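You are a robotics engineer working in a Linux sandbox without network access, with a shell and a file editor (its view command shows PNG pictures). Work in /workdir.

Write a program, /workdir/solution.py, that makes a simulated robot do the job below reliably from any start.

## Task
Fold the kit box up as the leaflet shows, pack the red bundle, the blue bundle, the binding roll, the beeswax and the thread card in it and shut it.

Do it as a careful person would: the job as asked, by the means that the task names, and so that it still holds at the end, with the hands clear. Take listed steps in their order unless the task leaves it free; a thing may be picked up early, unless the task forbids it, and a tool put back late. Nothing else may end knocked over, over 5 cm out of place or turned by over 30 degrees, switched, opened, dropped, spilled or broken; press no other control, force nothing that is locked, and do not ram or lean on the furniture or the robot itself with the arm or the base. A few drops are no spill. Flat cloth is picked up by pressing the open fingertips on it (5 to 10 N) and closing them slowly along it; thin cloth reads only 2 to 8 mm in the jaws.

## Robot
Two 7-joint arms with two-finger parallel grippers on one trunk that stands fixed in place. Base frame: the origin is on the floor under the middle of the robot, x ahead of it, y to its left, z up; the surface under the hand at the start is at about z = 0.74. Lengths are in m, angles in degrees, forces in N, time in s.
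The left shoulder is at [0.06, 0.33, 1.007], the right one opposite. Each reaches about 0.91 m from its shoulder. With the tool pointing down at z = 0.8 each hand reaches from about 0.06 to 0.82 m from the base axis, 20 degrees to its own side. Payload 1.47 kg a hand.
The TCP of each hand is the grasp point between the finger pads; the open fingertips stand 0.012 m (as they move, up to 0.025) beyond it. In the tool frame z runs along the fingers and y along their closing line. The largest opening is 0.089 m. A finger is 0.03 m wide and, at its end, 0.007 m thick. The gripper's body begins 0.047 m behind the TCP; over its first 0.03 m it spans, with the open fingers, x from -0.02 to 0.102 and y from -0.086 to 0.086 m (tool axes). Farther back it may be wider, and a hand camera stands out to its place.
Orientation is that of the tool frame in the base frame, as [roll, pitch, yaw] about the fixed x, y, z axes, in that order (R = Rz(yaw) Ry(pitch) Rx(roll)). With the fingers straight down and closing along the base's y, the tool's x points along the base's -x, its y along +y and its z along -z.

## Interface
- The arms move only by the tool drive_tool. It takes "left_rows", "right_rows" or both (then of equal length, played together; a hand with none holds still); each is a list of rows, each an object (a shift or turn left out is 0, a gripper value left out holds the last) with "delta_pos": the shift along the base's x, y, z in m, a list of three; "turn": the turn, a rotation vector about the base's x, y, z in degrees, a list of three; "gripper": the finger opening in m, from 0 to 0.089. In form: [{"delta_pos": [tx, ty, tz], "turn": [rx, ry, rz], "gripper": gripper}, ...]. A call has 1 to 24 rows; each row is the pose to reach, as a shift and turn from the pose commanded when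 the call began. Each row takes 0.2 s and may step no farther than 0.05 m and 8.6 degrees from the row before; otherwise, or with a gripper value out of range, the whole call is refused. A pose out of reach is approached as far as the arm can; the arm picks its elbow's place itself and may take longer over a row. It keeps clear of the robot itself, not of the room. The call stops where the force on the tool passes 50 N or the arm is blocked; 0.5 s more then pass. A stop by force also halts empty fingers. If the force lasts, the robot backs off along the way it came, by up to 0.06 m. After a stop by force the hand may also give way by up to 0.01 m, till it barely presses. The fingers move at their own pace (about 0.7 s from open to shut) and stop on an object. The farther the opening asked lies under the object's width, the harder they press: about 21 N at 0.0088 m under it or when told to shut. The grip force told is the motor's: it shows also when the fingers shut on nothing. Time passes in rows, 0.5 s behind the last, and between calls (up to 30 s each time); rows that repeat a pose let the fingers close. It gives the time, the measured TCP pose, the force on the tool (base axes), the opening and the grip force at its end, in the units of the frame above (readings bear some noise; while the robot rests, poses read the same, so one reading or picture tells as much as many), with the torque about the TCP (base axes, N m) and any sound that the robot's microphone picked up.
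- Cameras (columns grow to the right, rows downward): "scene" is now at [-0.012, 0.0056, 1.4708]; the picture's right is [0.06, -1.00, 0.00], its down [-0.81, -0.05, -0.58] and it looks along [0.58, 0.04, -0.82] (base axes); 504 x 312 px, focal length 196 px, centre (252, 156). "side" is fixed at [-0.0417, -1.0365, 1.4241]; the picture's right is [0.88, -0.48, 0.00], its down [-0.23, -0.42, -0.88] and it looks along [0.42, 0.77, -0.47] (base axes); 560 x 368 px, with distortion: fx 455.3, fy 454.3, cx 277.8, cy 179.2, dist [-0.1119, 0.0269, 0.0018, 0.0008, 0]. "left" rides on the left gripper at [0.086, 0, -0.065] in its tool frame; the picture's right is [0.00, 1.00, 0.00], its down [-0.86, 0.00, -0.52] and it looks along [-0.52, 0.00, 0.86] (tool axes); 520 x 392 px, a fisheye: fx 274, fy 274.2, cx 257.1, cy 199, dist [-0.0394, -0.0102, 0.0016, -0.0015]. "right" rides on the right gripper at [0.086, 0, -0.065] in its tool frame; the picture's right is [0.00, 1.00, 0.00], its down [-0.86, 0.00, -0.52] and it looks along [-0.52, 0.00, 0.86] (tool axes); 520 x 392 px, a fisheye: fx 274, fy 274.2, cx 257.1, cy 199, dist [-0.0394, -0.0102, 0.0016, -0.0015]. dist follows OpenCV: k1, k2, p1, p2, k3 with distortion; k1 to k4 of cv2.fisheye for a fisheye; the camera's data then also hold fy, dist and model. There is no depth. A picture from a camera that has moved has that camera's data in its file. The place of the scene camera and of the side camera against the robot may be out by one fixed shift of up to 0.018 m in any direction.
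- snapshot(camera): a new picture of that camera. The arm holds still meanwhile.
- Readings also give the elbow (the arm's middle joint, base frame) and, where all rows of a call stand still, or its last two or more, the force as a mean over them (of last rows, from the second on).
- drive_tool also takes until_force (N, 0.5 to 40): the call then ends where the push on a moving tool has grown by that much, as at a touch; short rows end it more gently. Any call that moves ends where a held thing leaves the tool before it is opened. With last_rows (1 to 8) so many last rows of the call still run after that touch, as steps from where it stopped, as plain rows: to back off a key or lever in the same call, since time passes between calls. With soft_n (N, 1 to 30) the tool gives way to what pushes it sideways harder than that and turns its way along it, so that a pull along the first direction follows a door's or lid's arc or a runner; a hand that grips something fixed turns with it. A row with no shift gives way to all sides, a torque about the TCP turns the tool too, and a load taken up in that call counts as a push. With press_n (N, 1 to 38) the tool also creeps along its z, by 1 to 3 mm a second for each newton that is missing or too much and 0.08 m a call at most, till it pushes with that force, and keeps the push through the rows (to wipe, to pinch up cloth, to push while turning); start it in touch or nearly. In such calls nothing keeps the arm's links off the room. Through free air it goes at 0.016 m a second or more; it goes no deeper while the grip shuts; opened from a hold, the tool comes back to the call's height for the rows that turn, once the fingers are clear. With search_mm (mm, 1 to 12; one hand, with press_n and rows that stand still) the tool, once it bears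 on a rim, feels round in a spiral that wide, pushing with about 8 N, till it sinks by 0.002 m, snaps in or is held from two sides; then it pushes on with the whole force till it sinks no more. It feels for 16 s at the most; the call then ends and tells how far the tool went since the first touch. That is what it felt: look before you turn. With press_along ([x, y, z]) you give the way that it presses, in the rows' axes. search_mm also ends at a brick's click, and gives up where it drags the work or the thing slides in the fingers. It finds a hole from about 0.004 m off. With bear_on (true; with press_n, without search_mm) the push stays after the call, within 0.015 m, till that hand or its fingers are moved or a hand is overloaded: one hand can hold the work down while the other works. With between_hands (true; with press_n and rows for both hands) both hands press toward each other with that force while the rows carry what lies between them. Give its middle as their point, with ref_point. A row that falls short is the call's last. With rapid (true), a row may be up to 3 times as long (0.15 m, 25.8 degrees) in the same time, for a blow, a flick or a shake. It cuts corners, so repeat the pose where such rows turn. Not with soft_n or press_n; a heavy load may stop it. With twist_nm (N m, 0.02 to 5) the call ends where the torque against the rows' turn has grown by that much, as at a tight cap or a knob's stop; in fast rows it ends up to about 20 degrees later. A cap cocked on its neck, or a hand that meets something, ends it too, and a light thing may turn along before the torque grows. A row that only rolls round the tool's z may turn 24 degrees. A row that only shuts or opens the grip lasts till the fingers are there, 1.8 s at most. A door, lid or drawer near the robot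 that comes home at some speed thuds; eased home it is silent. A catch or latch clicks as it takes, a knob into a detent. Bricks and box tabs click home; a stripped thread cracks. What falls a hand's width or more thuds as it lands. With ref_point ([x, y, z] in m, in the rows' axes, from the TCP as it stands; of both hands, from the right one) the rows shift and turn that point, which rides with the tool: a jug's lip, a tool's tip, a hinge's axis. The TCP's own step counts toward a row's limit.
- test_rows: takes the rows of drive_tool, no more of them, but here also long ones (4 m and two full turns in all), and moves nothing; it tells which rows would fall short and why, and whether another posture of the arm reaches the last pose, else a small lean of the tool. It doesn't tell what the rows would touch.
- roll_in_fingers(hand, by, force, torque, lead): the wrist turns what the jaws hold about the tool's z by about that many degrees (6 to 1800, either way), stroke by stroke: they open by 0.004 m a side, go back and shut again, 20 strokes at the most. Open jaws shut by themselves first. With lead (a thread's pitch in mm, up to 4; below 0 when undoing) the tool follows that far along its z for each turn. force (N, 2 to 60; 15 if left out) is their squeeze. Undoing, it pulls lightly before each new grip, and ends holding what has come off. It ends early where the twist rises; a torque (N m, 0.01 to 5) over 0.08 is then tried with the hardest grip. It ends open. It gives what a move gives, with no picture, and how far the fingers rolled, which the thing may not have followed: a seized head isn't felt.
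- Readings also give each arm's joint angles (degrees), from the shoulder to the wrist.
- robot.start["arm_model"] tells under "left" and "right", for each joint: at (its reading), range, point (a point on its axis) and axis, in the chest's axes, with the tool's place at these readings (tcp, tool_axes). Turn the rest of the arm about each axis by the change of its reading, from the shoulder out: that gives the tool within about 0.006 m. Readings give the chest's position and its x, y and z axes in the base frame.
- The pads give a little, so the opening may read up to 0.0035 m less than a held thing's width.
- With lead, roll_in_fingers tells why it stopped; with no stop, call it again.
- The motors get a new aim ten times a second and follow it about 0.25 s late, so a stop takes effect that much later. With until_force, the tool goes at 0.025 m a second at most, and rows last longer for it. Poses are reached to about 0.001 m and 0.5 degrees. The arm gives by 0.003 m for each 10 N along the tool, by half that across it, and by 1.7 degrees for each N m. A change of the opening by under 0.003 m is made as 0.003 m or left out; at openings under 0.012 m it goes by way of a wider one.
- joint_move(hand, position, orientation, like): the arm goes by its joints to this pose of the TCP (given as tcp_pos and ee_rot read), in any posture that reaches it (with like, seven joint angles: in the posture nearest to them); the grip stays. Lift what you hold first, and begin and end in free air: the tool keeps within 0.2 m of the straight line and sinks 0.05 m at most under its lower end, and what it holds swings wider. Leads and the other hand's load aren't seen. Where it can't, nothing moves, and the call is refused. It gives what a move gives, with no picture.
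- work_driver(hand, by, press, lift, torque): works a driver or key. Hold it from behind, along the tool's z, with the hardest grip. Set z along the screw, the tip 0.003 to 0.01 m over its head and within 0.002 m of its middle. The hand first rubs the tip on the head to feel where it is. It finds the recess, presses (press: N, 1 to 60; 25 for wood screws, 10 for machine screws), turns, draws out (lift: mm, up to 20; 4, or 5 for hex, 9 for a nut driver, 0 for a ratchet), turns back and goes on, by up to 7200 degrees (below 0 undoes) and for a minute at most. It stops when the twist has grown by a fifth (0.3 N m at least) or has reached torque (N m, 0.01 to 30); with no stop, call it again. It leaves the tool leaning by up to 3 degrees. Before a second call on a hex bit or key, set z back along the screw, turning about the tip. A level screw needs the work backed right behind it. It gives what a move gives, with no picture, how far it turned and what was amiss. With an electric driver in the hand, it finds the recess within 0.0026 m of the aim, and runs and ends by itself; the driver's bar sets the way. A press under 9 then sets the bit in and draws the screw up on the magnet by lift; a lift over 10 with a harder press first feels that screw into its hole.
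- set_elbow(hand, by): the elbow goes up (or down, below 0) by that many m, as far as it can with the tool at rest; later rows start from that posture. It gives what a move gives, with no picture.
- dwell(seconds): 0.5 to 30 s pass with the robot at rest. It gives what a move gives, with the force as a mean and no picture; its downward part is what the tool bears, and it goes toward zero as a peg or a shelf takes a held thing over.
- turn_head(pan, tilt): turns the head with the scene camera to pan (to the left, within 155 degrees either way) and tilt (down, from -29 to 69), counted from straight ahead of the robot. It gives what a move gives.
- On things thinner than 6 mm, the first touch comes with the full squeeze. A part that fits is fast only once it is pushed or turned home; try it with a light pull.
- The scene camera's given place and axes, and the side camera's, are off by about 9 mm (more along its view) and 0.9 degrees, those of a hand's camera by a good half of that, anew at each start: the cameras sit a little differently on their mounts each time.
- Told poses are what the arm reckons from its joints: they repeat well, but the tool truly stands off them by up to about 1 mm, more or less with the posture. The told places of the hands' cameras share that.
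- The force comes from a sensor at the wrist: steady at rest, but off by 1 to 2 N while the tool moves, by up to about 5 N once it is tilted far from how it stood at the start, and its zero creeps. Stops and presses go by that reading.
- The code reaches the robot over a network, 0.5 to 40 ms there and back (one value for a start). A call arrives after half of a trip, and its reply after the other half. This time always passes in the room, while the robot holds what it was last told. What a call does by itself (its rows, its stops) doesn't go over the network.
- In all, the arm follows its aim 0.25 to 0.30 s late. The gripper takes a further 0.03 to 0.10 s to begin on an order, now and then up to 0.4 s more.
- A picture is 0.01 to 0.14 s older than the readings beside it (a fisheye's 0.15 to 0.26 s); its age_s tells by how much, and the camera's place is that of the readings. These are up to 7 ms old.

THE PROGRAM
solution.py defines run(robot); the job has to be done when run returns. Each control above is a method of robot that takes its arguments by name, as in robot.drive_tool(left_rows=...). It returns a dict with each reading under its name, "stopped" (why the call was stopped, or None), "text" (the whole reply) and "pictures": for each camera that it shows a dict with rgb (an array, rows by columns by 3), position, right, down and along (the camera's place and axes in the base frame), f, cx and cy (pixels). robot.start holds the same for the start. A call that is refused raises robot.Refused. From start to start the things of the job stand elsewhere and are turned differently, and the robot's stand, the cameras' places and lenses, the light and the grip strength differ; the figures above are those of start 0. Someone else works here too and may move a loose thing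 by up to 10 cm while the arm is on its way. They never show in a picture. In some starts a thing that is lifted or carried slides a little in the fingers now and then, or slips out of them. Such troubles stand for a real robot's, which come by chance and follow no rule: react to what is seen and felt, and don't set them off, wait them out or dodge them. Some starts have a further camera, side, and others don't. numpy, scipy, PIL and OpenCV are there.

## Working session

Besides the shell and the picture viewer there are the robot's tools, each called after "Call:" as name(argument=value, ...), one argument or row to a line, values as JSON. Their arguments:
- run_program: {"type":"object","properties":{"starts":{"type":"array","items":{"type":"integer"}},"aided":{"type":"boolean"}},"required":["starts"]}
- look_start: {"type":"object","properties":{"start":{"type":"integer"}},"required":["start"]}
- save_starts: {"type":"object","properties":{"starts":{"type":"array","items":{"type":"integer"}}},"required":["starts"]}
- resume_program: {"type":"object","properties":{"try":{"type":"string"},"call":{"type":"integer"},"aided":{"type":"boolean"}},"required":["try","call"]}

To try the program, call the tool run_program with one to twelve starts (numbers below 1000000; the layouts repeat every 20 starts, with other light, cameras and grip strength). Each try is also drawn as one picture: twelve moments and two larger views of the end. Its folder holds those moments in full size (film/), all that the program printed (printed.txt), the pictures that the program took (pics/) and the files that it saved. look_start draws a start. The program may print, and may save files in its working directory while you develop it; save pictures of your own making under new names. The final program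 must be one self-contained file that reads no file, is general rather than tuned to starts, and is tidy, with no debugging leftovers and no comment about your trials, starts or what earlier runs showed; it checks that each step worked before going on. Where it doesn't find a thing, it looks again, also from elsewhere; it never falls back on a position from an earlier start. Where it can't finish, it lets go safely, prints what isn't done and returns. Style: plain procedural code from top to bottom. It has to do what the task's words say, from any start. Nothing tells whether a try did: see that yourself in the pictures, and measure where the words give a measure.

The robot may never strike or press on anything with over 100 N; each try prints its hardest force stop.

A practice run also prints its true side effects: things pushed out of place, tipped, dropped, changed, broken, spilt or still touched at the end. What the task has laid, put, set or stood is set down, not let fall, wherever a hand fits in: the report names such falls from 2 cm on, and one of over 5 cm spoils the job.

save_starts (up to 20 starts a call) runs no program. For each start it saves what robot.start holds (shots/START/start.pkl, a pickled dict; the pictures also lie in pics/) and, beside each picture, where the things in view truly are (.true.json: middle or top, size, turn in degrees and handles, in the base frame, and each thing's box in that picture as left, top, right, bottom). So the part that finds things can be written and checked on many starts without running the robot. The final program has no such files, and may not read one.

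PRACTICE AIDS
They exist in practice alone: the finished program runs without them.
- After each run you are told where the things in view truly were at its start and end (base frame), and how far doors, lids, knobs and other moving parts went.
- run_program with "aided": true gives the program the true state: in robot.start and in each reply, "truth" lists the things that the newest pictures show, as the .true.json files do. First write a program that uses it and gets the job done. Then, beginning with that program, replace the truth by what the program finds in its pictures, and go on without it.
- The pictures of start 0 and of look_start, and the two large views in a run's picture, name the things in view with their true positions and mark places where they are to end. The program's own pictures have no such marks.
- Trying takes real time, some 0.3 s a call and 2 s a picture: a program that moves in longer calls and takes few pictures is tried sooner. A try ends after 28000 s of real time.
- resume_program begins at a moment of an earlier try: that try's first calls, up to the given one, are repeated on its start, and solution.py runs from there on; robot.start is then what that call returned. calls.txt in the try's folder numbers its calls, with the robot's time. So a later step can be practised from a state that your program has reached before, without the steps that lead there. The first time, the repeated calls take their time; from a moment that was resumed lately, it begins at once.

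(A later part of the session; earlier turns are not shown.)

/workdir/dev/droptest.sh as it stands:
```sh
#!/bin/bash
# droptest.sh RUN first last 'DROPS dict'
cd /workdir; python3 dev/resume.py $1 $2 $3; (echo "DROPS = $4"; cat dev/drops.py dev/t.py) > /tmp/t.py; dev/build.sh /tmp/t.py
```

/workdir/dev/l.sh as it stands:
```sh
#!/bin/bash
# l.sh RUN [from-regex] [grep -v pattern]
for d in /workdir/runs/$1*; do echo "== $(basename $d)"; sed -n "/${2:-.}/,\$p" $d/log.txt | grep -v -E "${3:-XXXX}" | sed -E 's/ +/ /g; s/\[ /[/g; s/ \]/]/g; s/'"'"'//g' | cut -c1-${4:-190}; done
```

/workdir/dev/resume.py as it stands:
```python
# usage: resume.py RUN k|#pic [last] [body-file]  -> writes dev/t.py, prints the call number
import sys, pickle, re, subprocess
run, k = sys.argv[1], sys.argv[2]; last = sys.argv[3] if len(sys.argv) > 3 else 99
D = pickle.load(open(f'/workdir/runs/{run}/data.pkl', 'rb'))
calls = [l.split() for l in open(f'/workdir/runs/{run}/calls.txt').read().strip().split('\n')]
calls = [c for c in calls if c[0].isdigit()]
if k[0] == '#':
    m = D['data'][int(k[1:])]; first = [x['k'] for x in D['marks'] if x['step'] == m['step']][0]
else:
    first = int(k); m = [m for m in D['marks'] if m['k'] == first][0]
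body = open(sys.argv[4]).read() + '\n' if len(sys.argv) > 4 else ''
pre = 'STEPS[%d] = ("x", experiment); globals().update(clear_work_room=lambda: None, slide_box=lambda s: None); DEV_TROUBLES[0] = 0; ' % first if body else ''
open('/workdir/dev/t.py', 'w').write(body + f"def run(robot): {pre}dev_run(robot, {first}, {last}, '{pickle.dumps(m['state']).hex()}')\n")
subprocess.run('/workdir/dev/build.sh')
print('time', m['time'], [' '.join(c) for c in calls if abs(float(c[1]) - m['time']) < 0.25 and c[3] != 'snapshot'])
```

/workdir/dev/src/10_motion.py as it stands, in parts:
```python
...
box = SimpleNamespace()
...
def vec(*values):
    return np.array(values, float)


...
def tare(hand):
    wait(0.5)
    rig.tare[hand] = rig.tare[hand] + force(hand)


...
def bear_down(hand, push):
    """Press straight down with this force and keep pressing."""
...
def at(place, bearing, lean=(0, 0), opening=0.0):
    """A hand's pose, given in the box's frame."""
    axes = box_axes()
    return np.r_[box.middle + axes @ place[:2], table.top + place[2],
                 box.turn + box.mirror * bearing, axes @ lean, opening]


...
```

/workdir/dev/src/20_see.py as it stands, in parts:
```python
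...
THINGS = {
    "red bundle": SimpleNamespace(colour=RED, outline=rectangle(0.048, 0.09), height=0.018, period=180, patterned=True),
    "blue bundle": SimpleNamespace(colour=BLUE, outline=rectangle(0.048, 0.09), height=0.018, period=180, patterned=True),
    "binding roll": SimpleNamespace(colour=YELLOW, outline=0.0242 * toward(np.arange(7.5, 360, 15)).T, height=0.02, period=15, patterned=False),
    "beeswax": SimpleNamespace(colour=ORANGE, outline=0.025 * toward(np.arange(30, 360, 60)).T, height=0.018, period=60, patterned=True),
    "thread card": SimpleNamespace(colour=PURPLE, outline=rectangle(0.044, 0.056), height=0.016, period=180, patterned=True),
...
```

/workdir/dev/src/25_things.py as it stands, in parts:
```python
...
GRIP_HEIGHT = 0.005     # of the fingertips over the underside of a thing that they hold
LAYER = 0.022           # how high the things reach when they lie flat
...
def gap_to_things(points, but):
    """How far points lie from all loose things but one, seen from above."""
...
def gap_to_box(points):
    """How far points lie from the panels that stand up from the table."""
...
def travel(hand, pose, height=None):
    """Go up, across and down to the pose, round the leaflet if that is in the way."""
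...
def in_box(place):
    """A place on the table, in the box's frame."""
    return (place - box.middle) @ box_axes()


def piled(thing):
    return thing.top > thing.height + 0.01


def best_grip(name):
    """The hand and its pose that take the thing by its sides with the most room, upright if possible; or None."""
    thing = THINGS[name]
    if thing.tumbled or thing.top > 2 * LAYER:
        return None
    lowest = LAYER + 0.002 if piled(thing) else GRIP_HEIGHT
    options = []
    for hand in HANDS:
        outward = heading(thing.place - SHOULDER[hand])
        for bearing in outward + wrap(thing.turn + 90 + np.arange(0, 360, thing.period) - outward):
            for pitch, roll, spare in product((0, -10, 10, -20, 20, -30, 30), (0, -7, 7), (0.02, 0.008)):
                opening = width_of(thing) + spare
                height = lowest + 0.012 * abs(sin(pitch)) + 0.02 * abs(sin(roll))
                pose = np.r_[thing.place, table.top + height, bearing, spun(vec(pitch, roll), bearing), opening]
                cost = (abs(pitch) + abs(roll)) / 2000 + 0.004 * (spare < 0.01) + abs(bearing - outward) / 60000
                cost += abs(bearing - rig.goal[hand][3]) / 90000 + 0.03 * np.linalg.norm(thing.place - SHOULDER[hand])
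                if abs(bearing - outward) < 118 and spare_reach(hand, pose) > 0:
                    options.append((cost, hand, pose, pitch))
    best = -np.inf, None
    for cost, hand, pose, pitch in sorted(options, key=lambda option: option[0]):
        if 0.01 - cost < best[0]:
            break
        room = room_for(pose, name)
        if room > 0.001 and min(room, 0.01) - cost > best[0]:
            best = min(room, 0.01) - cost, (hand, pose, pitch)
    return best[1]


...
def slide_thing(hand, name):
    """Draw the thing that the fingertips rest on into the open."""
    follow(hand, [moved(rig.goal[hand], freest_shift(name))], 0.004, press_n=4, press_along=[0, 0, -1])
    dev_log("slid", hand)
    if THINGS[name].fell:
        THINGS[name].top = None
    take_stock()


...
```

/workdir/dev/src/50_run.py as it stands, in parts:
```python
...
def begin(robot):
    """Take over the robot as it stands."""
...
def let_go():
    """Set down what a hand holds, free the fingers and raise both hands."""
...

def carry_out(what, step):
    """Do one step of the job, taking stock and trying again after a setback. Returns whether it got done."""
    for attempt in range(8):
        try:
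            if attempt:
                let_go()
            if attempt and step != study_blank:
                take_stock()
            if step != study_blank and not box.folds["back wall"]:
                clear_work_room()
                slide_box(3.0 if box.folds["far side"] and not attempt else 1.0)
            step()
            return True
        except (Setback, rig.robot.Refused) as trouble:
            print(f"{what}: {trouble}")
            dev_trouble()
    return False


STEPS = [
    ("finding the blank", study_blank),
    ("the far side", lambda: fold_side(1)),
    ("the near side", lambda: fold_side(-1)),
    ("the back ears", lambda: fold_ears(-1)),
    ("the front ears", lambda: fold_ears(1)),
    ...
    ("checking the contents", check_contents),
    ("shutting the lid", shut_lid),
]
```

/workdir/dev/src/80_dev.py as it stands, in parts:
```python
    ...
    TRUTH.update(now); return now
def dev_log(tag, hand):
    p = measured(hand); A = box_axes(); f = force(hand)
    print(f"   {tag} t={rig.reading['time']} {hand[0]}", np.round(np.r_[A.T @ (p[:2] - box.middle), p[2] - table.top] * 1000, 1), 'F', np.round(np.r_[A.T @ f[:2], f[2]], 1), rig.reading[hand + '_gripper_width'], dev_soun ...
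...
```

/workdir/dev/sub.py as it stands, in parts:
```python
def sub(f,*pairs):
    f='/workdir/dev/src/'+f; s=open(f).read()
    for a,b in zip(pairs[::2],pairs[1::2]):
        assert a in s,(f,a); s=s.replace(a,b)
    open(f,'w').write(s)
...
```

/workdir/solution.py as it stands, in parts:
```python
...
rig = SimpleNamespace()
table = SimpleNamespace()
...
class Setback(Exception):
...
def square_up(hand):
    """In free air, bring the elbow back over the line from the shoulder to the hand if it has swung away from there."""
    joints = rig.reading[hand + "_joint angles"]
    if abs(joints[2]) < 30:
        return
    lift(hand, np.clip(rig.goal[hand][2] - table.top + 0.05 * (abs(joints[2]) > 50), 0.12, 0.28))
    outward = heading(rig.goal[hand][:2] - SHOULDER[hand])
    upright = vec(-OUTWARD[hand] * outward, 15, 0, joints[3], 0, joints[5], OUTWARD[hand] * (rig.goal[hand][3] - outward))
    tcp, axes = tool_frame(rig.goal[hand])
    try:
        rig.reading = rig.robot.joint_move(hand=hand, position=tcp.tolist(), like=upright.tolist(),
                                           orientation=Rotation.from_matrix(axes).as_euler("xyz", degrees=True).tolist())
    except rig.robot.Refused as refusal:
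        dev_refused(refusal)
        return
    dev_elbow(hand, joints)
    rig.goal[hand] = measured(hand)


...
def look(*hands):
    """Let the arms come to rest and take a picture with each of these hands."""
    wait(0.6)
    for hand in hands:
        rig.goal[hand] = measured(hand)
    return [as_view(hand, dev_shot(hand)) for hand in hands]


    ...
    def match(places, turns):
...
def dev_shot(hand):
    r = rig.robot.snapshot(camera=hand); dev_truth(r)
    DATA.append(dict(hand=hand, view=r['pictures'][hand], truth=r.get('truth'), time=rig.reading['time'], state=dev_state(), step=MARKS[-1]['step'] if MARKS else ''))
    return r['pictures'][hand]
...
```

```bash
cd /workdir && cat dev/drops.py; cat dev/sub.py; head -c 600 /tmp/t.py; python3 - <<'E'
exec(open('dev/sub.py').read())
sub('25_things.py',
'''    if thing.tumbled or thing.top > 2 * LAYER:
        return None
    lowest = LAYER + 0.002 if piled(thing) else GRIP_HEIGHT
''','''    if thing.tumbled or thing.top > 0.07:
        return None
    lowest = max(LAYER + 0.002, thing.top - 0.03) if piled(thing) else GRIP_HEIGHT
''',
'''    """Draw the thing that the fingertips rest on into the open."""
''','''    """Draw the thing that the fingertips rest on into the open; if it lies in the box, the other hand pins the lid."""
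    if hand == box.front_hand and abs(in_box(THINGS[name].place)).max() < 0.11:
        travel(box.lid_hand, at(vec(0, -0.29, 0.025), 0, (0, -15)))
        tare(box.lid_hand)
        bear_down(box.lid_hand, 15)
''')
E
```

```text
_travel = travel
def travel(hand, pose, height=None):
    if rig.holding and rig.holding[1] in DROPS and abs(in_box(pose[:2])).max() < 0.09:
        u, v, closing = DROPS.pop(rig.holding[1])
        poses = [at(vec(u, v, CARRY_HEIGHT), closing + turn, opening=rig.goal[hand][6]) for turn in (-90, 90)]
        _travel(hand, min(poses, key=lambda pose: abs(wrap(pose[3] - heading(pose[:2] - SHOULDER[hand])))), CARRY_HEIGHT)
        name = rig.holding[1]; rig.holding = None
        move(hand, [opened(rig.goal[hand], 0.07)] * 4)
        raise Setback('test drop of the ' + name)
    _travel(hand, pose, height)
DEV_TROUBLES[0] = 25
def sub(f,*pairs):
    f='/workdir/dev/src/'+f; s=open(f).read()
    for a,b in zip(pairs[::2],pairs[1::2]):
        assert a in s,(f,a); s=s.replace(a,b)
    open(f,'w').write(s)
def cut(f,a,b,new=''):
    f='/workdir/dev/src/'+f; s=open(f).read(); i=s.index(a); j=s.index(b,i) if b else len(s); open(f,'w').write(s[:i]+new+s[j:])
DROPS = {"red bundle": (0.085, -0.04, 0), "blue bundle": (-0.03, 0.08, 0), "binding roll": (-0.04, -0.03, 0), "beeswax": (0.05, -0.0, 90), "thread card": (-0.04, 0.022, 0)}
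_travel = travel
def travel(hand, pose, height=None):
    if rig.holding and rig.holding[1] in DROPS and abs(in_box(pose[:2])).max() < 0.09:
        u, v, closing = DROPS.pop(rig.holding[1])
        poses = [at(vec(u, v, CARRY_HEIGHT), closing + turn, opening=rig.goal[hand][6]) for turn in (-90, 90)]
        _travel(hand, min(poses, key=lambda pose: abs(wrap(pose[3] - heading(pose[:2] - SHOULDER[hand])))), CARRY_HEIGHT)
   
```

```bash
cd /workdir && python3 - <<'E'
exec(open('dev/sub.py').read())
sub('80_dev.py', "def dev_log(tag, hand):\n", "DEV_LIMIT = [3000]\ndef dev_log(tag, hand):\n    if rig.reading['time'] > DEV_LIMIT[0]: raise RuntimeError('too long')\n")
E
dev/droptest.sh 053_start84 10 15 '{"red bundle": (0.085, -0.04, 0), "blue bundle": (-0.03, 0.08, 0), "binding roll": (-0.04, -0.03, 0), "beeswax": (0.05, -0.0, 90), "thread card": (-0.04, 0.022, 0)}'; python3 -c "import ast;ast.parse(open('/workdir/solution.py').read())"
```

```text
time 952.7 ['633 952.7 s dwell']
```

Call:
resume_program(
  try="053_start84",
  call=633,
  aided=true,
)

```text
start 84: the program ran to its end; ended at 2464 s after 1146 calls; force stops 0; side effects: binding roll was let fall 4 cm into its place; picture: runs/065_start84/film.png
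truly, at the start (base frame, m): kit box middle [0.366, 0.139, 0.741], turned 167.0 degrees; red bundle middle [0.416, 0.407, 0.749], turned 90.0 degrees; kit box inside top [0.365, 0.137, 0.743], turned 167.0 degrees; blue bundle middle [0.382, 0.614, 0.749], turned -32.0 degrees; binding roll middle [0.591, -0.325, 0.75], turned 148.0 degrees; beeswax middle [0.458, -0.312, 0.749], turned 80.0 degrees; thread card middle [0.604, -0.142, 0.748], turned 168.0 degrees; kit box wall top middle [0.4, 0.283, 0.741], turned to -0.0 degrees (shut 90.0, open 0.0); kit box inner wall middle [0.406, 0.309, 0.741], turned to 0.0 degrees (shut 90.0, open 0.0); kit box front wall middle [0.394, 0.257, 0.741], turned to -0.0 degrees (shut 90.0, open 0.0); kit box left front ear middle [0.507, 0.231, 0.741], turned to -0.0 degrees (shut 90.0, open 0.0); kit box right front ear middle [0.282, 0.285, 0.741], turned to -0.0 degrees (shut 90.0, open 0.0); kit box left lid wing middle [0.413, -0.119, 0.741], turned to 0.0 degrees (shut 90.0, open 0.0); kit box left side middle [0.478, 0.112, 0.741], turned to 0.0 degrees (shut 90.0, open 0.0); kit box leaflet middle [0.705, 0.242, 0.873], turned -83.0 degrees; kit box left back ear middle [0.45, -0.005, 0.741], turned to 0.0 degrees (shut 90.0, open 0.0)
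truly, at the end (base frame, m): kit box middle [0.446, 0.092, 0.741], turned -179.0 degrees; red bundle middle [0.49, 0.047, 0.752], turned 90.0 degrees; kit box inside top [0.446, 0.09, 0.743], turned -179.0 degrees; blue bundle middle [0.421, 0.086, 0.752], turned -2.0 degrees; binding roll middle [0.408, 0.027, 0.753], turned 116.0 degrees; beeswax middle [0.492, 0.138, 0.752], turned 121.0 degrees; thread card middle [0.406, 0.142, 0.751], turned -178.0 degrees; kit box right side middle [0.354, 0.09, 0.766], turned to 89.0 degrees (shut 90.0, open 0.0); kit box right back ear middle [0.383, -0.004, 0.766], turned to 88.2 degrees (shut 90.0, open 0.0); kit box right front ear middle [0.381, 0.184, 0.766], turned to 89.6 degrees (shut 90.0, open 0.0); kit box wall top middle [0.444, 0.185, 0.79], turned to 86.5 degrees (shut 90.0, open 0.0); kit box inner wall middle [0.444, 0.182, 0.766], turned to 92.6 degrees (shut 90.0, open 0.0); kit box back wall middle [0.449, -0.029, 0.742], turned to 0.4 degrees (shut 90.0, open 0.0); kit box front wall middle [0.444, 0.189, 0.766], turned to 89.4 degrees (shut 90.0, open 0.0); kit box left back ear middle [0.513, -0.001, 0.766], turned to 88.4 degrees (shut 90.0, open 0.0); kit box left side middle [0.538, 0.094, 0.766], turned to 89.0 degrees (shut 90.0, open 0.0)
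truly, parts that move: kit box wall top turns from 90 (shut) to 0 (open) degrees: -0 at the start, -0 to 86.7 on the way, 86.5 at the end; kit box inner wall turns from 90 (shut) to 0 (open) degrees: 0 at the start, 0 to 92.6 on the way, 92.6 at the end; kit box front wall turns from 90 (shut) to 0 (open) degrees: -0 at the start, -0 to 89.4 on the way, 89.4 at the end; kit box left front ear turns from 90 (shut) to 0 (open) degrees: -0 at the start, -0 to 89.6 on the way, 89.6 at the end; kit box right front ear turns from 90 (shut) to 0 (open) degrees: -0 at the start, -0 to 89.6 on the way, 89.6 at the end; kit box left lid wing turns from 90 (shut) to 0 (open) degrees: 0 at the start, 0 to 87.2 on the way, 87.1 at the end; kit box left side turns from 90 (shut) to 0 (open) degrees: 0 at the start, 0 to 89.1 on the way, 89 at the end; kit box left back ear turns from 90 (shut) to 0 (open) degrees: 0 at the start, 0 to 88.6 on the way, 88.4 at the end
```

```bash
cd /workdir && dev/l.sh 065 . "^ +at \[|^ *true|left the tool|fit#" 110 | awk '!/spot#/ || /TUMB|NO/' | sed -E 's/ F \[.*\]//' | head -100
```

```text
== 065_start84
10 packing the red bundle t=952.7 real=0
 gripped t=967.5 l [-27.5 315.4 4.6] 0.0481 
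packing the red bundle: test drop of the red bundle
 spot#4 red bundle 0.95 [0.537 0.043] err [14. -10.] -2 tilt 90 z 0.767 NO
 spot#4 red bundle TUMBLED 1.38 [0.525 0.039] err [2. -14.] 2 tilt 90 z 0.767 
 spot#5 red bundle 0.91 [0.531 0.069] err [8. 16.] -11 tilt 90 z 0.767 NO
 spot#5 red bundle TUMBLED 1.37 [0.522 0.059] err [-1. 6.] 0 tilt 90 z 0.767 
 spot#6 red bundle 0.91 [0.529 0.064] err [6. 11.] -10 tilt 90 z 0.767 NO
 spot#6 red bundle TUMBLED 1.49 [0.522 0.057] err [-1. 4.] 0 tilt 90 z 0.767 
 top t=1011.5 l [72.6 -32.8 50.5] 0.0 
 slid t=1025.0 l [4.3 -12.9 29.2] 0.0 
 top t=1066.4 l [54.8 -33.4 20.7] 0.0 
 slid t=1079.0 l [14.3 -8.6 20.8] 0.0 
 top t=1120.7 l [16.5 -9.1 20.7] 0.0 
 gripped t=1132.2 l [17. -7. 5.] 0.0481 
 set t=1142.0 l [44.6 -40.4 2.1] 0.0481 
 lies off slot [-0.9 -0.5] 0.752
11 packing the blue bundle t=1146.6 real=240
 gripped t=1159.1 l [-52.5 526.7 4.8] 0.0481 
packing the blue bundle: test drop of the blue bundle
 top t=1206.0 l [-29.3 82.7 68.2] 0.0 
 slid t=1220.3 l [-13.7 15.6 38.6] 0.0 
 top t=1260.3 l [-39.1 51. 53.3] 0.0 
 gripped t=1274.7 l [-36.3 51.2 24.2] 0.0481 
 set t=1286.1 l [-35.3 304.9 18.] 0.0481 
 top t=1306.6 l [-41.7 304.1 18.] 0.0 
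 gripped t=1318.3 l [-44.3 302.4 4.2] 0.0481 
 set t=1332.1 l [-33.6 -8.5 4.7] 0.0481 
 lies off slot [4.4 0.] 0.752
12 packing the binding roll t=1336.7 real=481
 gripped t=1353.2 r [137.3 -457.8 4.9] 0.0475 
packing the binding roll: test drop of the binding roll
 top t=1399.6 l [-44.3 -54.6 49.9] 0.0 
 gripped t=1438.0 l [-39.2 -47. 23.7] 0.0475 
 set t=1449.4 l [-32.5 276.6 18.4] 0.0475 
 top t=1466.5 l [-27.2 278. 47.3] 0.0 
 gripped t=1476.9 l [-30.6 278. 24.6] 0.0484 
 set t=1485.9 l [-32.6 277. 20.2] 0.0484 
 top t=1503.0 l [-30.3 277.8 47.6] 0.0 
 gripped t=1513.9 l [-31.9 277.5 23.9] 0.0491 
 set t=1522.9 l [-32.3 277. 20.6] 0.0491 
 top t=1540.0 l [-30. 277.6 47.5] 0.0 
 gripped t=1550.4 l [-31.9 276.6 24.6] 0.0497 
 set t=1559.4 l [-32.9 276.9 20.8] 0.0497 
 top t=1576.6 l [-30.7 277.1 47.2] 0.0 
 gripped t=1587.4 l [-34.6 275.9 23.8] 0.0497 
 set t=1596.5 l [-32.7 277.4 20.2] 0.0497 
 top t=1613.8 l [-28.5 278.9 47.2] 0.0 
 gripped t=1624.7 l [-32. 276.9 23.3] 0.0488 
 set t=1633.6 l [-32.5 277.3 21.] 0.0488 
 top t=1650.8 l [-29. 278.5 47.] 0.0 
 gripped t=1661.7 l [-33. 278.2 24.2] 0.0472 
 set t=1670.5 l [-32.9 277.1 21.6] 0.0472 
 top t=1687.9 l [-28. 277. 47.4] 0.0 
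 gripped t=1698.8 l [-31. 277.4 23.8] 0.0452 
 slip t=1702.6 l [-33.1 277.2 53.6] 0.0383 
packing the binding roll: the binding roll slipped out of the fingers
 top t=1742.1 l [23.2 286.9 46.6] 0.0 
 gripped t=1752.5 l [17.8 287. 23.8] 0.038 
 top t=1770.4 l [24.6 286.4 46.9] 0.0 
 slid t=1773.6 l [38.7 334.2 39.9] 0.0 
packing the binding roll: the fingers did not get hold of the binding roll
 top t=1826.1 l [26.4 320.4 19.7] 0.0 
 gripped t=1837.2 l [25.8 320.8 4.9] 0.0472 
 set t=1850.4 l [-39. -61.5 5.9] 0.0472 
 lies off slot [0.5 -2.1] 0.753
13 packing the beeswax t=1855.1 real=1093
 gripped t=1871.4 r [1.3 -453.5 4.7] 0.0432 
packing the beeswax: test drop of the beeswax
 top t=1916.3 l [36.2 18.9 39.1] 0.0 
 gripped t=1929.3 l [34.6 21.6 22.9] 0.0464 
 top t=1948.2 l [33.2 15.2 38.6] 0.0 
 slid t=1961.2 l [54.7 35.9 27.9] 0.0 
packing the beeswax: the fingers did not get hold of the beeswax
 top t=2019.8 l [39.3 21.7 20.6] 0.0 
 slid t=2031.5 l [47.7 49.6 20.5] 0.0 
 top t=2074.5 l [47.1 34.6 20.4] 0.0 
 gripped t=2088.6 l [45.2 37.9 12.8] 0.0432 
 set t=2100.0 l [42.5 45.8 12.1] 0.0432 
 lies off slot [5.5 -0.9] 0.752
14 packing the thread card t=2104.7 real=1438
 gripped t=2121.3 r [242. -398.4 5.] 0.0445 
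packing the thread card: test drop of the thread card
 top t=2167.1 l [-37. 28.1 37.9] 0.0 
 gripped t=2181.9 l [-45.9 28.6 36.1] 0.0508 
 top t=2202.0 l [-37.3 29.2 37.] 0.0 
 slid t=2214.4 l [-15.4 50.2 27.4] 0.0 
packing the thread card: the fingers did not get hold of the thread card
 top t=2268.2 l [-38.1 30.8 36.4] 0.0 
 gripped t=2281.6 l [-38.7 30. 23.9] 0.034 
 top t=2302.4 l [-36.8 31.8 28.9] 0.0 
 slid t=2314.3 l [-15.3 53.2 24.7] 0.0 
packing the thread card: the fingers did not get hold of the thread card
 top t=2371.3 l [-24.9 41. 18.7] 0.0 
 slid t=2382.9 l [-17.3 52.7 18.6] 0.0 
 top t=2423.7 l [-18.8 57. 18.6] 0.0 
 gripped t=2437.7 l [-21.8 58. 4.3] 0.0439 
 set t=2448.6 l [-38.3 51. 3.3] 0.0439 
 lies off slot [-0. 1.2] 0.751
```

```bash
cd /workdir && python3 - <<'E'
exec(open('dev/sub.py').read())
sub('25_things.py',
'''def piled(thing):
    return thing.top > thing.height + 0.01

''','''def piled(thing):
    return thing.top > thing.height + 0.01


def stands_on_edge(name):
    """Whether a thing looks so, or reaches too high to be explained by anything that it could lean on."""
    thing = THINGS[name]
    middle = np.r_[thing.place, table.top + LAYER][None]
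    in_the_open = min(gap_to_box(middle)[0], gap_to_things(middle, name)[0]) > 0.06
    return thing.tumbled or thing.top > 0.07 or piled(thing) and in_the_open

''',
'''    if thing.tumbled or thing.top > 0.07:
        return None
''','''    if stands_on_edge(name):
        return None
''')
sub('50_run.py',
'''    ("shutting the lid", shut_lid),
]
''','''    ("shutting the lid", shut_lid),
]


def run(robot):
    begin(robot)
    for number, (what, step) in enumerate(STEPS):
        if not carry_out(what, step):
            print("Not done: " + "; ".join(left for left, _ in STEPS[number:]))
            give_up()
            return
    print("The box is folded, packed and shut.")
''',
'''def carry_out(what, step):''','''def give_up():
    """Leave the work with empty hands, as far as that can be done safely."""
    for _ in range(3):
        try:
            let_go()
            return
        except (Setback, rig.robot.Refused) as trouble:
            print(f"letting go: {trouble}")


def carry_out(what, step):''')
E
cat > dev/final.py <<'E'
# builds the final program: the sources without the dev hooks
import re, glob, ast, sys, builtins
src = ''.join(open(f).read() for f in sorted(glob.glob('/workdir/dev/src/[1-7]*.py')))
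src = src.replace('dev_shot(hand)', 'rig.robot.snapshot(camera=hand)["pictures"][hand]')
src = src.replace('except rig.robot.Refused as refusal:', 'except rig.robot.Refused:')
src = ''.join(l for l in src.splitlines(True) if not re.match(r'\s*dev_\w+\(', l))
assert 'dev_' not in src
tree = ast.parse(src)
top = {n.name for n in tree.body if isinstance(n, (ast.FunctionDef, ast.ClassDef))} | {t.id for n in tree.body if isinstance(n, ast.Assign) for t in n.targets if isinstance(t, ast.Name)}
used = {n.id for n in ast.walk(tree) if isinstance(n, ast.Name) and isinstance(n.ctx, ast.Load)}
print('unused globals', top - used - {'run'})
for f in ast.walk(tree):
    if isinstance(f, ast.FunctionDef):
        st = {n.id for n in ast.walk(f) if isinstance(n, ast.Name) and isinstance(n.ctx, ast.Store)} | {a.arg for a in f.args.args}
        ld = {n.id for n in ast.walk(f) if isinstance(n, ast.Name) and isinstance(n.ctx, ast.Load)}
        if st - ld - {'_'}: print('unused in', f.name, st - ld - {'_'})
allst = {n.id for n in ast.walk(tree) if isinstance(n, ast.Name) and isinstance(n.ctx, ast.Store)} | {a.arg for n in ast.walk(tree) if isinstance(n, ast.arguments) for a in n.args + [x for x in (n.vararg, n.kwarg) if x]} | {n.name for n in ast.walk(tree) if isinstance(n, (ast.FunctionDef, ast.ClassDef, ast.ExceptHandler))} | {(a.asname or a.name) for n in ast.walk(tree) if isinstance(n, (ast.Import, ast.ImportFrom)) for a in n.names}
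print('undefined', used - allst - set(dir(builtins)))
print('lines', src.count('\n'), 'longest', max(map(len, src.split('\n'))))
open(sys.argv[1] if len(sys.argv) > 1 else '/workdir/solution.py', 'w').write(src)
E
python3 dev/final.py /tmp/final.py; echo 'def run(robot): DEV_TROUBLES[0] = 8; dev_run(robot)' > dev/t.py; dev/build.sh; cat dev/build.sh dev/s.sh; tail -3 solution.py
```

```text
unused globals set()
undefined set()
lines 1573 longest 155
#!/bin/bash
cd /workdir; cat dev/src/[1-8]*.py ${1:-dev/t.py} > solution.py; python3 -m py_compile solution.py
#!/bin/bash
# s.sh RUN : short summary of troubles
for d in /workdir/runs/$1*; do echo "== $(basename $d) $(grep -E '^[0-9]+ ' $d/log.txt | tail -1 | cut -c1-40) | $(tail -1 $d/log.txt)"; grep -E '^[a-z].*: |^ +at \[|!!|Error|slip t=' $d/log.txt | grep -v "left the tool\|enough" | sed -E 's/ +/ /g; s/'"'"'//g' | cut -c1-${2:-170}; done
    DEV_TROUBLES[0] -= 1
    if DEV_TROUBLES[0] < 0: raise RuntimeError('enough')
def run(robot): DEV_TROUBLES[0] = 8; dev_run(robot)
```

Call:
run_program(
  starts=[217,218,219,202,205,208,209,212,216,200,214,201],
  aided=true,
)

```text
start 217: the program ran to its end; ended at 1212 s after 777 calls; force stops 0; side effects: none; picture: runs/066_start217/film.png
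truly, at the start (base frame, m): kit box middle [0.556, 0.305, 0.741], turned -176.0 degrees; red bundle middle [0.417, 0.625, 0.749], turned -149.0 degrees; kit box inside top [0.556, 0.303, 0.743], turned -176.0 degrees; blue bundle middle [0.737, 0.598, 0.749], turned -148.0 degrees; binding roll middle [0.575, -0.175, 0.75], turned 109.0 degrees; beeswax middle [0.479, -0.192, 0.749], turned 123.0 degrees; thread card middle [0.404, -0.067, 0.748], turned 36.0 degrees; kit box right lid wing middle [0.467, 0.059, 0.741], turned to 0.0 degrees (shut 90.0, open 0.0); kit box lid flap middle [0.58, -0.041, 0.741], turned to 0.0 degrees (shut 90.0, open 0.0); kit box lid middle [0.572, 0.069, 0.741], turned to 0.0 degrees (shut 90.0, open 0.0); kit box right back ear middle [0.449, 0.177, 0.741], turned to 0.0 degrees (shut 90.0, open 0.0); kit box back wall middle [0.564, 0.185, 0.741], turned to -0.0 degrees (shut 90.0, open 0.0); kit box left lid wing middle [0.678, 0.074, 0.741], turned to 0.0 degrees (shut 90.0, open 0.0)
truly, at the end (base frame, m): kit box middle [0.489, 0.081, 0.741], turned -177.0 degrees; red bundle middle [0.536, 0.04, 0.752], turned 93.0 degrees; kit box inside top [0.489, 0.08, 0.743], turned -177.0 degrees; blue bundle middle [0.459, 0.074, 0.752], turned -177.0 degrees; binding roll middle [0.452, 0.016, 0.753], turned -177.0 degrees; beeswax middle [0.531, 0.129, 0.752], turned 124.0 degrees; thread card middle [0.448, 0.13, 0.751], turned -177.0 degrees; kit box lid middle [0.489, 0.074, 0.789], turned to 92.8 degrees (shut 90.0, open 0.0); kit box left lid wing middle [0.577, 0.082, 0.77], turned to 87.7 degrees (shut 90.0, open 0.0); kit box left side middle [0.58, 0.086, 0.766], turned to 89.2 degrees (shut 90.0, open 0.0);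 kit box wall top middle [0.484, 0.175, 0.79], turned to 87.0 degrees (shut 90.0, open 0.0); kit box left back ear middle [0.558, -0.009, 0.766], turned to 89.4 degrees (shut 90.0, open 0.0); kit box lid flap middle [0.485, 0.167, 0.769], turned to 86.8 degrees (shut 90.0, open 0.0); kit box left front ear middle [0.547, 0.178, 0.766], turned to 89.6 degrees (shut 90.0, open 0.0); kit box inner wall middle [0.484, 0.171, 0.766], turned to 92.1 degrees (shut 90.0, open 0.0); kit box back wall middle [0.494, -0.016, 0.766], turned to 87.4 degrees (shut 90.0, open 0.0)
truly, parts that move: kit box right lid wing turns from 90 (shut) to 0 (open) degrees: 0 at the start, 0 to 148.1 on the way, 87.7 at the end; kit box lid flap turns from 90 (shut) to 0 (open) degrees: 0 at the start, 0 to 122.1 on the way, 86.8 at the end; kit box lid turns from 90 (shut) to 0 (open) degrees: 0 at the start, -2.7 to 92.8 on the way, 92.8 at the end; kit box right back ear turns from 90 (shut) to 0 (open) degrees: 0 at the start, -14.4 to 153 on the way, 89.4 at the end; kit box back wall turns from 90 (shut) to 0 (open) degrees: -0 at the start, -0.2 to 90.5 on the way, 87.4 at the end; kit box left lid wing turns from 90 (shut) to 0 (open) degrees: 0 at the start, 0 to 146.2 on the way, 87.7 at the end; kit box right front ear turns from 90 (shut) to 0 (open) degrees: -0 at the start, -14.4 to 155.2 on the way, 89.6 at the end; kit box inner wall turns from 90 (shut) to 0 (open) degrees: 0 at the start, 0 to 124.9 on the way, 92.1 at the end

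start 218: the program ran to its end; ended at 1092 s after 698 calls; force stops 0; side effects: none; picture: runs/066_start218/film.png
truly, at the start (base frame, m): kit box middle [0.439, 0.126, 0.741], turned -170.0 degrees; red bundle middle [0.36, 0.615, 0.749], turned -134.0 degrees; kit box inside top [0.439, 0.124, 0.743], turned -170.0 degrees; blue bundle middle [0.477, 0.48, 0.749], turned -56.0 degrees; binding roll middle [0.417, -0.323, 0.75], turned 3.0 degrees; beeswax middle [0.685, -0.126, 0.749], turned -13.0 degrees; thread card middle [0.682, -0.223, 0.748], turned -155.0 degrees; kit box inner wall middle [0.408, 0.298, 0.741], turned to 0.0 degrees (shut 90.0, open 0.0); kit box lid middle [0.481, -0.107, 0.741], turned to 0.0 degrees (shut 90.0, open 0.0); kit box wall top middle [0.412, 0.271, 0.741], turned to -0.0 degrees (shut 90.0, open 0.0); kit box front wall middle [0.417, 0.244, 0.741], turned to -0.0 degrees (shut 90.0, open 0.0); kit box back wall middle [0.461, 0.007, 0.741], turned to -0.0 degrees (shut 90.0, open 0.0); kit box right lid wing middle [0.378, -0.129, 0.741], turned to 0.0 degrees (shut 90.0, open 0.0); kit box left front ear middle [0.531, 0.267, 0.741], turned to -0.0 degrees (shut 90.0, open 0.0); kit box right back ear middle [0.347, -0.013, 0.741], turned to 0.0 degrees (shut 90.0, open 0.0); kit box left lid wing middle [0.586, -0.091, 0.741], turned to 0.0 degrees (shut 90.0, open 0.0)
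truly, at the end (base frame, m): kit box middle [0.477, 0.08, 0.741], turned -177.0 degrees; red bundle middle [0.522, 0.039, 0.752], turned 93.0 degrees; kit box inside top [0.477, 0.078, 0.743], turned -177.0 degrees; blue bundle middle [0.445, 0.074, 0.752], turned 4.0 degrees; binding roll middle [0.439, 0.015, 0.753], turned 93.0 degrees; beeswax middle [0.517, 0.13, 0.752], turned -116.0 degrees; thread card middle [0.432, 0.128, 0.751], turned 3.0 degrees; kit box lid middle [0.477, 0.073, 0.789], turned to 92.6 degrees (shut 90.0, open 0.0); kit box wall top middle [0.472, 0.173, 0.79], turned to 86.4 degrees (shut 90.0, open 0.0); kit box left lid wing middle [0.565, 0.081, 0.771], turned to 87.7 degrees (shut 90.0, open 0.0); kit box left side middle [0.569, 0.085, 0.766], turned to 89.2 degrees (shut 90.0, open 0.0); kit box lid flap middle [0.472, 0.165, 0.77], turned to 87.1 degrees (shut 90.0, open 0.0); kit box left back ear middle [0.547, -0.01, 0.766], turned to 89.6 degrees (shut 90.0, open 0.0); kit box left front ear middle [0.534, 0.177, 0.766], turned to 89.6 degrees (shut 90.0, open 0.0); kit box inner wall middle [0.472, 0.17, 0.766], turned to 92.7 degrees (shut 90.0, open 0.0); kit box back wall middle [0.482, -0.018, 0.766], turned to 87.5 degrees (shut 90.0, open 0.0)
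truly, parts that move: kit box inner wall turns from 90 (shut) to 0 (open) degrees: 0 at the start, 0 to 124.2 on the way, 92.7 at the end; kit box lid turns from 90 (shut) to 0 (open) degrees: 0 at the start, -2.7 to 92.6 on the way, 92.6 at the end; kit box wall top turns from 90 (shut) to 0 (open) degrees: -0 at the start, -0.1 to 87.9 on the way, 86.4 at the end; kit box front wall turns from 90 (shut) to 0 (open) degrees: -0 at the start, -0 to 90.6 on the way, 89.4 at the end; kit box back wall turns from 90 (shut) to 0 (open) degrees: -0 at the start, -0.6 to 90.5 on the way, 87.5 at the end; kit box right lid wing turns from 90 (shut) to 0 (open) degrees: 0 at the start, 0 to 150.2 on the way, 88.6 at the end; kit box left front ear turns from 90 (shut) to 0 (open) degrees: -0 at the start, -14.7 to 152 on the way, 89.6 at the end; kit box right back ear turns from 90 (shut) to 0 (open) degrees: 0 at the start, -17.2 to 151.9 on the way, 89.6 at the end

start 219: the program ran to its end; ended at 1033 s after 673 calls; force stops 0; side effects: none; picture: runs/066_start219/film.png
truly, at the start (base frame, m): kit box middle [0.585, 0.078, 0.741], turned 170.0 degrees; red bundle middle [0.511, 0.478, 0.749], turned -170.0 degrees; kit box inside top [0.584, 0.076, 0.743], turned 170.0 degrees; blue bundle middle [0.49, 0.378, 0.749], turned -106.0 degrees; binding roll middle [0.438, -0.379, 0.75], turned 27.0 degrees; beeswax middle [0.752, -0.296, 0.749], turned 17.0 degrees; thread card middle [0.741, -0.16, 0.748], turned -177.0 degrees; kit box right front ear middle [0.492, 0.218, 0.741], turned to -0.0 degrees (shut 90.0, open 0.0); kit box right lid wing middle [0.439, -0.14, 0.741], turned to 0.0 degrees (shut 90.0, open 0.0); kit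 box lid middle [0.544, -0.155, 0.741], turned to 0.0 degrees (shut 90.0, open 0.0); kit box right side middle [0.471, 0.098, 0.741], turned to 0.0 degrees (shut 90.0, open 0.0); kit box lid flap middle [0.525, -0.264, 0.741], turned to 0.0 degrees (shut 90.0, open 0.0); kit box right back ear middle [0.45, -0.021, 0.741], turned to 0.0 degrees (shut 90.0, open 0.0); kit box back wall middle [0.564, -0.041, 0.741], turned to -0.0 degrees (shut 90.0, open 0.0); kit box front wall middle [0.605, 0.197, 0.741], turned to -0.0 degrees (shut 90.0, open 0.0); kit box wall top middle [0.61, 0.224, 0.741], turned to -0.0 degrees (shut 90.0, open 0.0)
truly, at the end (base frame, m): kit box middle [0.546, 0.084, 0.741], turned -180.0 degrees; red bundle middle [0.591, 0.04, 0.752], turned 90.0 degrees; kit box inside top [0.546, 0.082, 0.743], turned -180.0 degrees; blue bundle middle [0.516, 0.075, 0.752], turned 0.0 degrees; binding roll middle [0.506, 0.023, 0.753], turned 117.0 degrees; beeswax middle [0.59, 0.131, 0.752], turned 0.0 degrees; thread card middle [0.507, 0.135, 0.751], turned -180.0 degrees; kit box lid middle [0.546, 0.076, 0.789], turned to 92.8 degrees (shut 90.0, open 0.0); kit box wall top middle [0.545, 0.177, 0.79], turned to 87.4 degrees (shut 90.0, open 0.0); kit box left lid wing middle [0.634, 0.08, 0.77], turned to 87.7 degrees (shut 90.0, open 0.0); kit box left side middle [0.638, 0.084, 0.766], turned to 89.2 degrees (shut 90.0, open 0.0); kit box lid flap middle [0.545, 0.169, 0.769], turned to 86.8 degrees (shut 90.0, open 0.0); kit box left back ear middle [0.611, -0.01, 0.766], turned to 89.4 degrees (shut 90.0, open 0.0); kit box left front ear middle [0.608, 0.177, 0.766], turned to 89.6 degrees (shut 90.0, open 0.0); kit box inner wall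 middle [0.545, 0.173, 0.766], turned to 91.8 degrees (shut 90.0, open 0.0); kit box back wall middle [0.546, -0.014, 0.766], turned to 87.4 degrees (shut 90.0, open 0.0)
truly, parts that move: kit box right front ear turns from 90 (shut) to 0 (open) degrees: -0 at the start, -15.8 to 155.8 on the way, 89.6 at the end; kit box right lid wing turns from 90 (shut) to 0 (open) degrees: 0 at the start, 0 to 149.1 on the way, 88.1 at the end; kit box lid turns from 90 (shut) to 0 (open) degrees: 0 at the start, 0 to 92.8 on the way, 92.8 at the end; kit box right side turns from 90 (shut) to 0 (open) degrees: 0 at the start, 0 to 141.8 on the way, 89.2 at the end; kit box lid flap turns from 90 (shut) to 0 (open) degrees: 0 at the start, 0 to 121.3 on the way, 86.8 at the end; kit box right back ear turns from 90 (shut) to 0 (open) degrees: 0 at the start, -15.7 to 152.2 on the way, 89.4 at the end; kit box back wall turns from 90 (shut) to 0 (open) degrees: -0 at the start, -0.8 to 90.5 on the way, 87.4 at the end; kit box front wall turns from 90 (shut) to 0 (open) degrees: -0 at the start, -0 to 90.6 on the way, 89.4 at the end

start 202: the program ran to its end; ended at 1016 s after 656 calls; force stops 0; side effects: none; picture: runs/066_start202/film.png
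truly, at the start (base frame, m): kit box middle [0.559, 0.081, 0.741], turned -166.0 degrees; red bundle middle [0.57, 0.393, 0.749], turned -4.0 degrees; kit box inside top [0.559, 0.08, 0.743], turned -166.0 degrees; blue bundle middle [0.592, 0.522, 0.749], turned -22.0 degrees; binding roll middle [0.641, -0.359, 0.75], turned 85.0 degrees; beeswax middle [0.864, -0.249, 0.749], turned 14.0 degrees; thread card middle [0.492, -0.399, 0.748], turned 71.0 degrees; kit box right front ear middle [0.417, 0.172, 0.741], turned to -0.0 degrees (shut 90.0, open 0.0); kit box right lid wing middle [0.514, -0.177, 0.741], turned to 0.0 degrees (shut 90.0, open 0.0); kit box inner wall middle [0.517, 0.251, 0.741], turned to 0.0 degrees (shut 90.0, open 0.0); kit box wall top middle [0.523, 0.225, 0.741], turned to -0.0 degrees (shut 90.0, open 0.0); kit box front wall middle [0.53, 0.198, 0.741], turned to -0.0 degrees (shut 90.0, open 0.0); kit box right back ear middle [0.476, -0.063, 0.741], turned to 0.0 degrees (shut 90.0, open 0.0); kit box right side middle [0.447, 0.053, 0.741], turned to 0.0 degrees (shut 90.0, open 0.0); kit box left front ear middle [0.641, 0.228, 0.741], turned to -0.0 degrees (shut 90.0, open 0.0); kit box lid middle [0.616, -0.148, 0.741], turned to 0.0 degrees (shut 90.0, open 0.0)
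truly, at the end (base frame, m): kit box middle [0.547, 0.075, 0.741], turned -177.0 degrees; red bundle middle [0.594, 0.031, 0.752], turned -87.0 degrees; kit box inside top [0.547, 0.073, 0.743], turned -177.0 degrees; blue bundle middle [0.514, 0.066, 0.752], turned 3.0 degrees; binding roll middle [0.511, 0.01, 0.753], turned 178.0 degrees; beeswax middle [0.591, 0.121, 0.752], turned 3.0 degrees; thread card middle [0.505, 0.131, 0.754], turned -177.0 degrees; kit box lid middle [0.548, 0.067, 0.79], turned to 92.4 degrees (shut 90.0, open 0.0); kit box wall top middle [0.543, 0.168, 0.79], turned to 86.6 degrees (shut 90.0, open 0.0); kit box left lid wing middle [0.635, 0.075, 0.771], turned to 87.7 degrees (shut 90.0, open 0.0); kit box left side middle [0.639, 0.079, 0.766], turned to 89.2 degrees (shut 90.0, open 0.0); kit box lid flap middle [0.543, 0.16, 0.771], turned to 87.2 degrees (shut 90.0, open 0.0); kit box left back ear middle [0.617, -0.016, 0.766], turned to 89.4 degrees (shut 90.0, open 0.0); kit box left front ear middle [0.605, 0.171, 0.766], turned to 89.6 degrees (shut 90.0, open 0.0); kit box inner wall middle [0.543, 0.164, 0.766], turned to 92.6 degrees (shut 90.0, open 0.0); kit box back wall middle [0.552, -0.023, 0.766], turned to 87.3 degrees (shut 90.0, open 0.0)
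truly, parts that move: kit box right front ear turns from 90 (shut) to 0 (open) degrees: -0 at the start, -20.8 to 156.4 on the way, 89.6 at the end; kit box right lid wing turns from 90 (shut) to 0 (open) degrees: 0 at the start, 0 to 149.9 on the way, 88.4 at the end; kit box inner wall turns from 90 (shut) to 0 (open) degrees: 0 at the start, 0 to 124.5 on the way, 92.6 at the end; kit box wall top turns from 90 (shut) to 0 (open) degrees: -0 at the start, -0.1 to 88.1 on the way, 86.6 at the end; kit box front wall turns from 90 (shut) to 0 (open) degrees: -0 at the start, -0 to 92.4 on the way, 89.4 at the end; kit box right back ear turns from 90 (shut) to 0 (open) degrees: 0 at the start, -20.7 to 154.1 on the way, 89.4 at the end; kit box right side turns from 90 (shut) to 0 (open) degrees: 0 at the start, 0 to 143.5 on the way, 89.2 at the end; kit box left front ear turns from 90 (shut) to 0 (open) degrees: -0 at the start, -12 to 152.8 on the way, 89.6 at the end

start 205: the program ran to its end; ended at 1566 s after 1099 calls; force stops 7, the hardest at 57 N; side effects: none; picture: runs/066_start205/film.png
truly, at the start (base frame, m): kit box middle [0.594, 0.081, 0.741], turned 177.0 degrees; red bundle middle [0.464, 0.498, 0.749], turned 72.0 degrees; kit box inside top [0.594, 0.079, 0.743], turned 177.0 degrees; blue bundle middle [0.49, 0.363, 0.749], turned 59.0 degrees; binding roll middle [0.677, -0.331, 0.75], turned -136.0 degrees; beeswax middle [0.854, -0.22, 0.749], turned 29.0 degrees; thread card middle [0.431, -0.249, 0.748], turned 107.0 degrees; kit box right front ear middle [0.486, 0.21, 0.741], turned to -0.0 degrees (shut 90.0, open 0.0); kit box front wall middle [0.601, 0.201, 0.741], turned to -0.0 degrees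 (shut 90.0, open 0.0); kit box wall top middle [0.603, 0.229, 0.741], turned to -0.0 degrees (shut 90.0, open 0.0); kit box right side middle [0.478, 0.088, 0.741], turned to 0.0 degrees (shut 90.0, open 0.0); kit box inner wall middle [0.604, 0.256, 0.741], turned to 0.0 degrees (shut 90.0, open 0.0); kit box right lid wing middle [0.474, -0.152, 0.741], turned to 0.0 degrees (shut 90.0, open 0.0); kit box left front ear middle [0.716, 0.196, 0.741], turned to -0.0 degrees (shut 90.0, open 0.0); kit box right back ear middle [0.472, -0.032, 0.741], turned to 0.0 degrees (shut 90.0, open 0.0); kit box lid middle [0.58, -0.155, 0.741], turned to 0.0 degrees (shut 90.0, open 0.0)
truly, at the end (base frame, m): kit box middle [0.552, 0.212, 0.741], turned 178.0 degrees; red bundle middle [0.596, 0.164, 0.752], turned -92.0 degrees; kit box inside top [0.552, 0.21, 0.743], turned 178.0 degrees; blue bundle middle [0.521, 0.206, 0.752], turned -2.0 degrees; binding roll middle [0.51, 0.151, 0.753], turned -49.0 degrees; beeswax middle [0.599, 0.257, 0.752], turned -3.0 degrees; thread card middle [0.516, 0.267, 0.751], turned 177.0 degrees; kit box lid middle [0.552, 0.202, 0.808], turned to 81.8 degrees (shut 90.0, open 0.0); kit box left lid wing middle [0.639, 0.206, 0.791], turned to 87.7 degrees (shut 90.0, open 0.0); kit box lid flap middle [0.555, 0.296, 0.808], turned to 87.8 degrees (shut 90.0, open 0.0); kit box left side middle [0.643, 0.209, 0.766], turned to 89.7 degrees (shut 90.0, open 0.0); kit box left back ear middle [0.613, 0.116, 0.766], turned to 89.3 degrees (shut 90.0, open 0.0); kit box wall top middle [0.555, 0.305, 0.789], turned to 93.7 degrees (shut 90.0, open 0.0); kit box back wall middle [0.548, 0.114, 0.766], turned to 86.2 degrees (shut 90.0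, open 0.0); kit box right lid wing middle [0.464, 0.212, 0.791], turned to 87.8 degrees (shut 90.0, open 0.0); kit box left front ear middle [0.617, 0.303, 0.766], turned to 89.6 degrees (shut 90.0, open 0.0)
truly, parts that move: kit box right front ear turns from 90 (shut) to 0 (open) degrees: -0 at the start, -13 to 156 on the way, 89.6 at the end; kit box front wall turns from 90 (shut) to 0 (open) degrees: -0 at the start, -0 to 91.2 on the way, 89.4 at the end; kit box wall top turns from 90 (shut) to 0 (open) degrees: -0 at the start, -0.1 to 93.7 on the way, 93.7 at the end; kit box right side turns from 90 (shut) to 0 (open) degrees: 0 at the start, 0 to 140.7 on the way, 89.7 at the end; kit box inner wall turns from 90 (shut) to 0 (open) degrees: 0 at the start, 0 to 125.3 on the way, 85.4 at the end; kit box right lid wing turns from 90 (shut) to 0 (open) degrees: 0 at the start, 0 to 149 on the way, 87.8 at the end; kit box left front ear turns from 90 (shut) to 0 (open) degrees: -0 at the start, -10.3 to 152 on the way, 89.6 at the end; kit box right back ear turns from 90 (shut) to 0 (open) degrees: 0 at the start, -13 to 153.7 on the way, 89.3 at the end

start 208: the program ran to its end; ended at 1118 s after 720 calls; force stops 0; side effects: none; picture: runs/066_start208/film.png
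truly, at the start (base frame, m): kit box middle [0.589, 0.131, 0.741], turned -180.0 degrees; red bundle middle [0.573, 0.458, 0.749], turned -143.0 degrees; kit box inside top [0.589, 0.129, 0.743], turned -180.0 degrees; blue bundle middle [0.826, 0.417, 0.749], turned 6.0 degrees; binding roll middle [0.455, -0.244, 0.75], turned -176.0 degrees; beeswax middle [0.623, -0.311, 0.749], turned 102.0 degrees; thread card middle [0.447, -0.364, 0.748], turned -27.0 degrees; kit box lid flap middle [0.591, -0.216, 0.741], turned to 0.0 degrees (shut 90.0, open 0.0); kit box lid middle [0.591, -0.105, 0.741], turned to 0.0 degrees (shut 90.0, open 0.0); kit box right lid wing middle [0.485, -0.109, 0.741], turned to 0.0 degrees (shut 90.0, open 0.0); kit box left lid wing middle [0.696, -0.108, 0.741], turned to 0.0 degrees (shut 90.0, open 0.0); kit box right front ear middle [0.472, 0.252, 0.741], turned to -0.0 degrees (shut 90.0, open 0.0); kit box back wall middle [0.59, 0.01, 0.741], turned to -0.0 degrees (shut 90.0, open 0.0); kit box right side middle [0.473, 0.13, 0.741], turned to 0.0 degrees (shut 90.0, open 0.0); kit box front wall middle [0.588, 0.252, 0.741], turned to -0.0 degrees (shut 90.0, open 0.0); kit box wall top middle [0.588, 0.279, 0.741], turned to -0.0 degrees (shut 90.0, open 0.0)
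truly, at the end (base frame, m): kit box middle [0.544, 0.072, 0.741], turned -177.0 degrees; red bundle middle [0.589, 0.033, 0.752], turned 93.0 degrees; kit box inside top [0.544, 0.071, 0.743], turned -177.0 degrees; blue bundle middle [0.513, 0.063, 0.752], turned 3.0 degrees; binding roll middle [0.506, 0.008, 0.753], turned -87.0 degrees; beeswax middle [0.581, 0.123, 0.752], turned 123.0 degrees; thread card middle [0.5, 0.123, 0.751], turned 3.0 degrees; kit box lid middle [0.544, 0.065, 0.789], turned to 92.7 degrees (shut 90.0, open 0.0); kit box wall top middle [0.539, 0.166, 0.79], turned to 86.9 degrees (shut 90.0, open 0.0); kit box left lid wing middle [0.632, 0.073, 0.771], turned to 87.7 degrees (shut 90.0, open 0.0); kit box left side middle [0.635, 0.077, 0.766], turned to 89.2 degrees (shut 90.0, open 0.0); kit box lid flap middle [0.539, 0.157, 0.77], turned to 86.9 degrees (shut 90.0, open 0.0); kit box left back ear middle [0.614, -0.017, 0.766], turned to 89.4 degrees (shut 90.0, open 0.0); kit box left front ear middle [0.601, 0.169, 0.766], turned to 89.6 degrees (shut 90.0, open 0.0); kit box inner wall middle [0.539, 0.162, 0.766], turned to 92.2 degrees (shut 90.0, open 0.0); kit box back wall middle [0.549, -0.025, 0.766], turned to 87.3 degrees (shut 90.0, open 0.0)
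truly, parts that move: kit box lid flap turns from 90 (shut) to 0 (open) degrees: 0 at the start, 0 to 117.4 on the way, 86.9 at the end; kit box lid turns from 90 (shut) to 0 (open) degrees: 0 at the start, -3.3 to 92.7 on the way, 92.7 at the end; kit box right lid wing turns from 90 (shut) to 0 (open) degrees: 0 at the start, 0 to 149.5 on the way, 88.3 at the end; kit box left lid wing turns from 90 (shut) to 0 (open) degrees: 0 at the start, 0 to 145 on the way, 87.7 at the end; kit box right front ear turns from 90 (shut) to 0 (open) degrees: -0 at the start, -20.6 to 155.3 on the way, 89.6 at the end; kit box back wall turns from 90 (shut) to 0 (open) degrees: -0 at the start, -0.4 to 90.5 on the way, 87.3 at the end; kit box right side turns from 90 (shut) to 0 (open) degrees: 0 at the start, 0 to 143.5 on the way, 89.2 at the end; kit box front wall turns from 90 (shut) to 0 (open) degrees: -0 at the start, -0 to 90.6 on the way, 89.4 at the end

start 209: the program ran to its end; ended at 1105 s after 729 calls; force stops 0; side effects: none; picture: runs/066_start209/film.png
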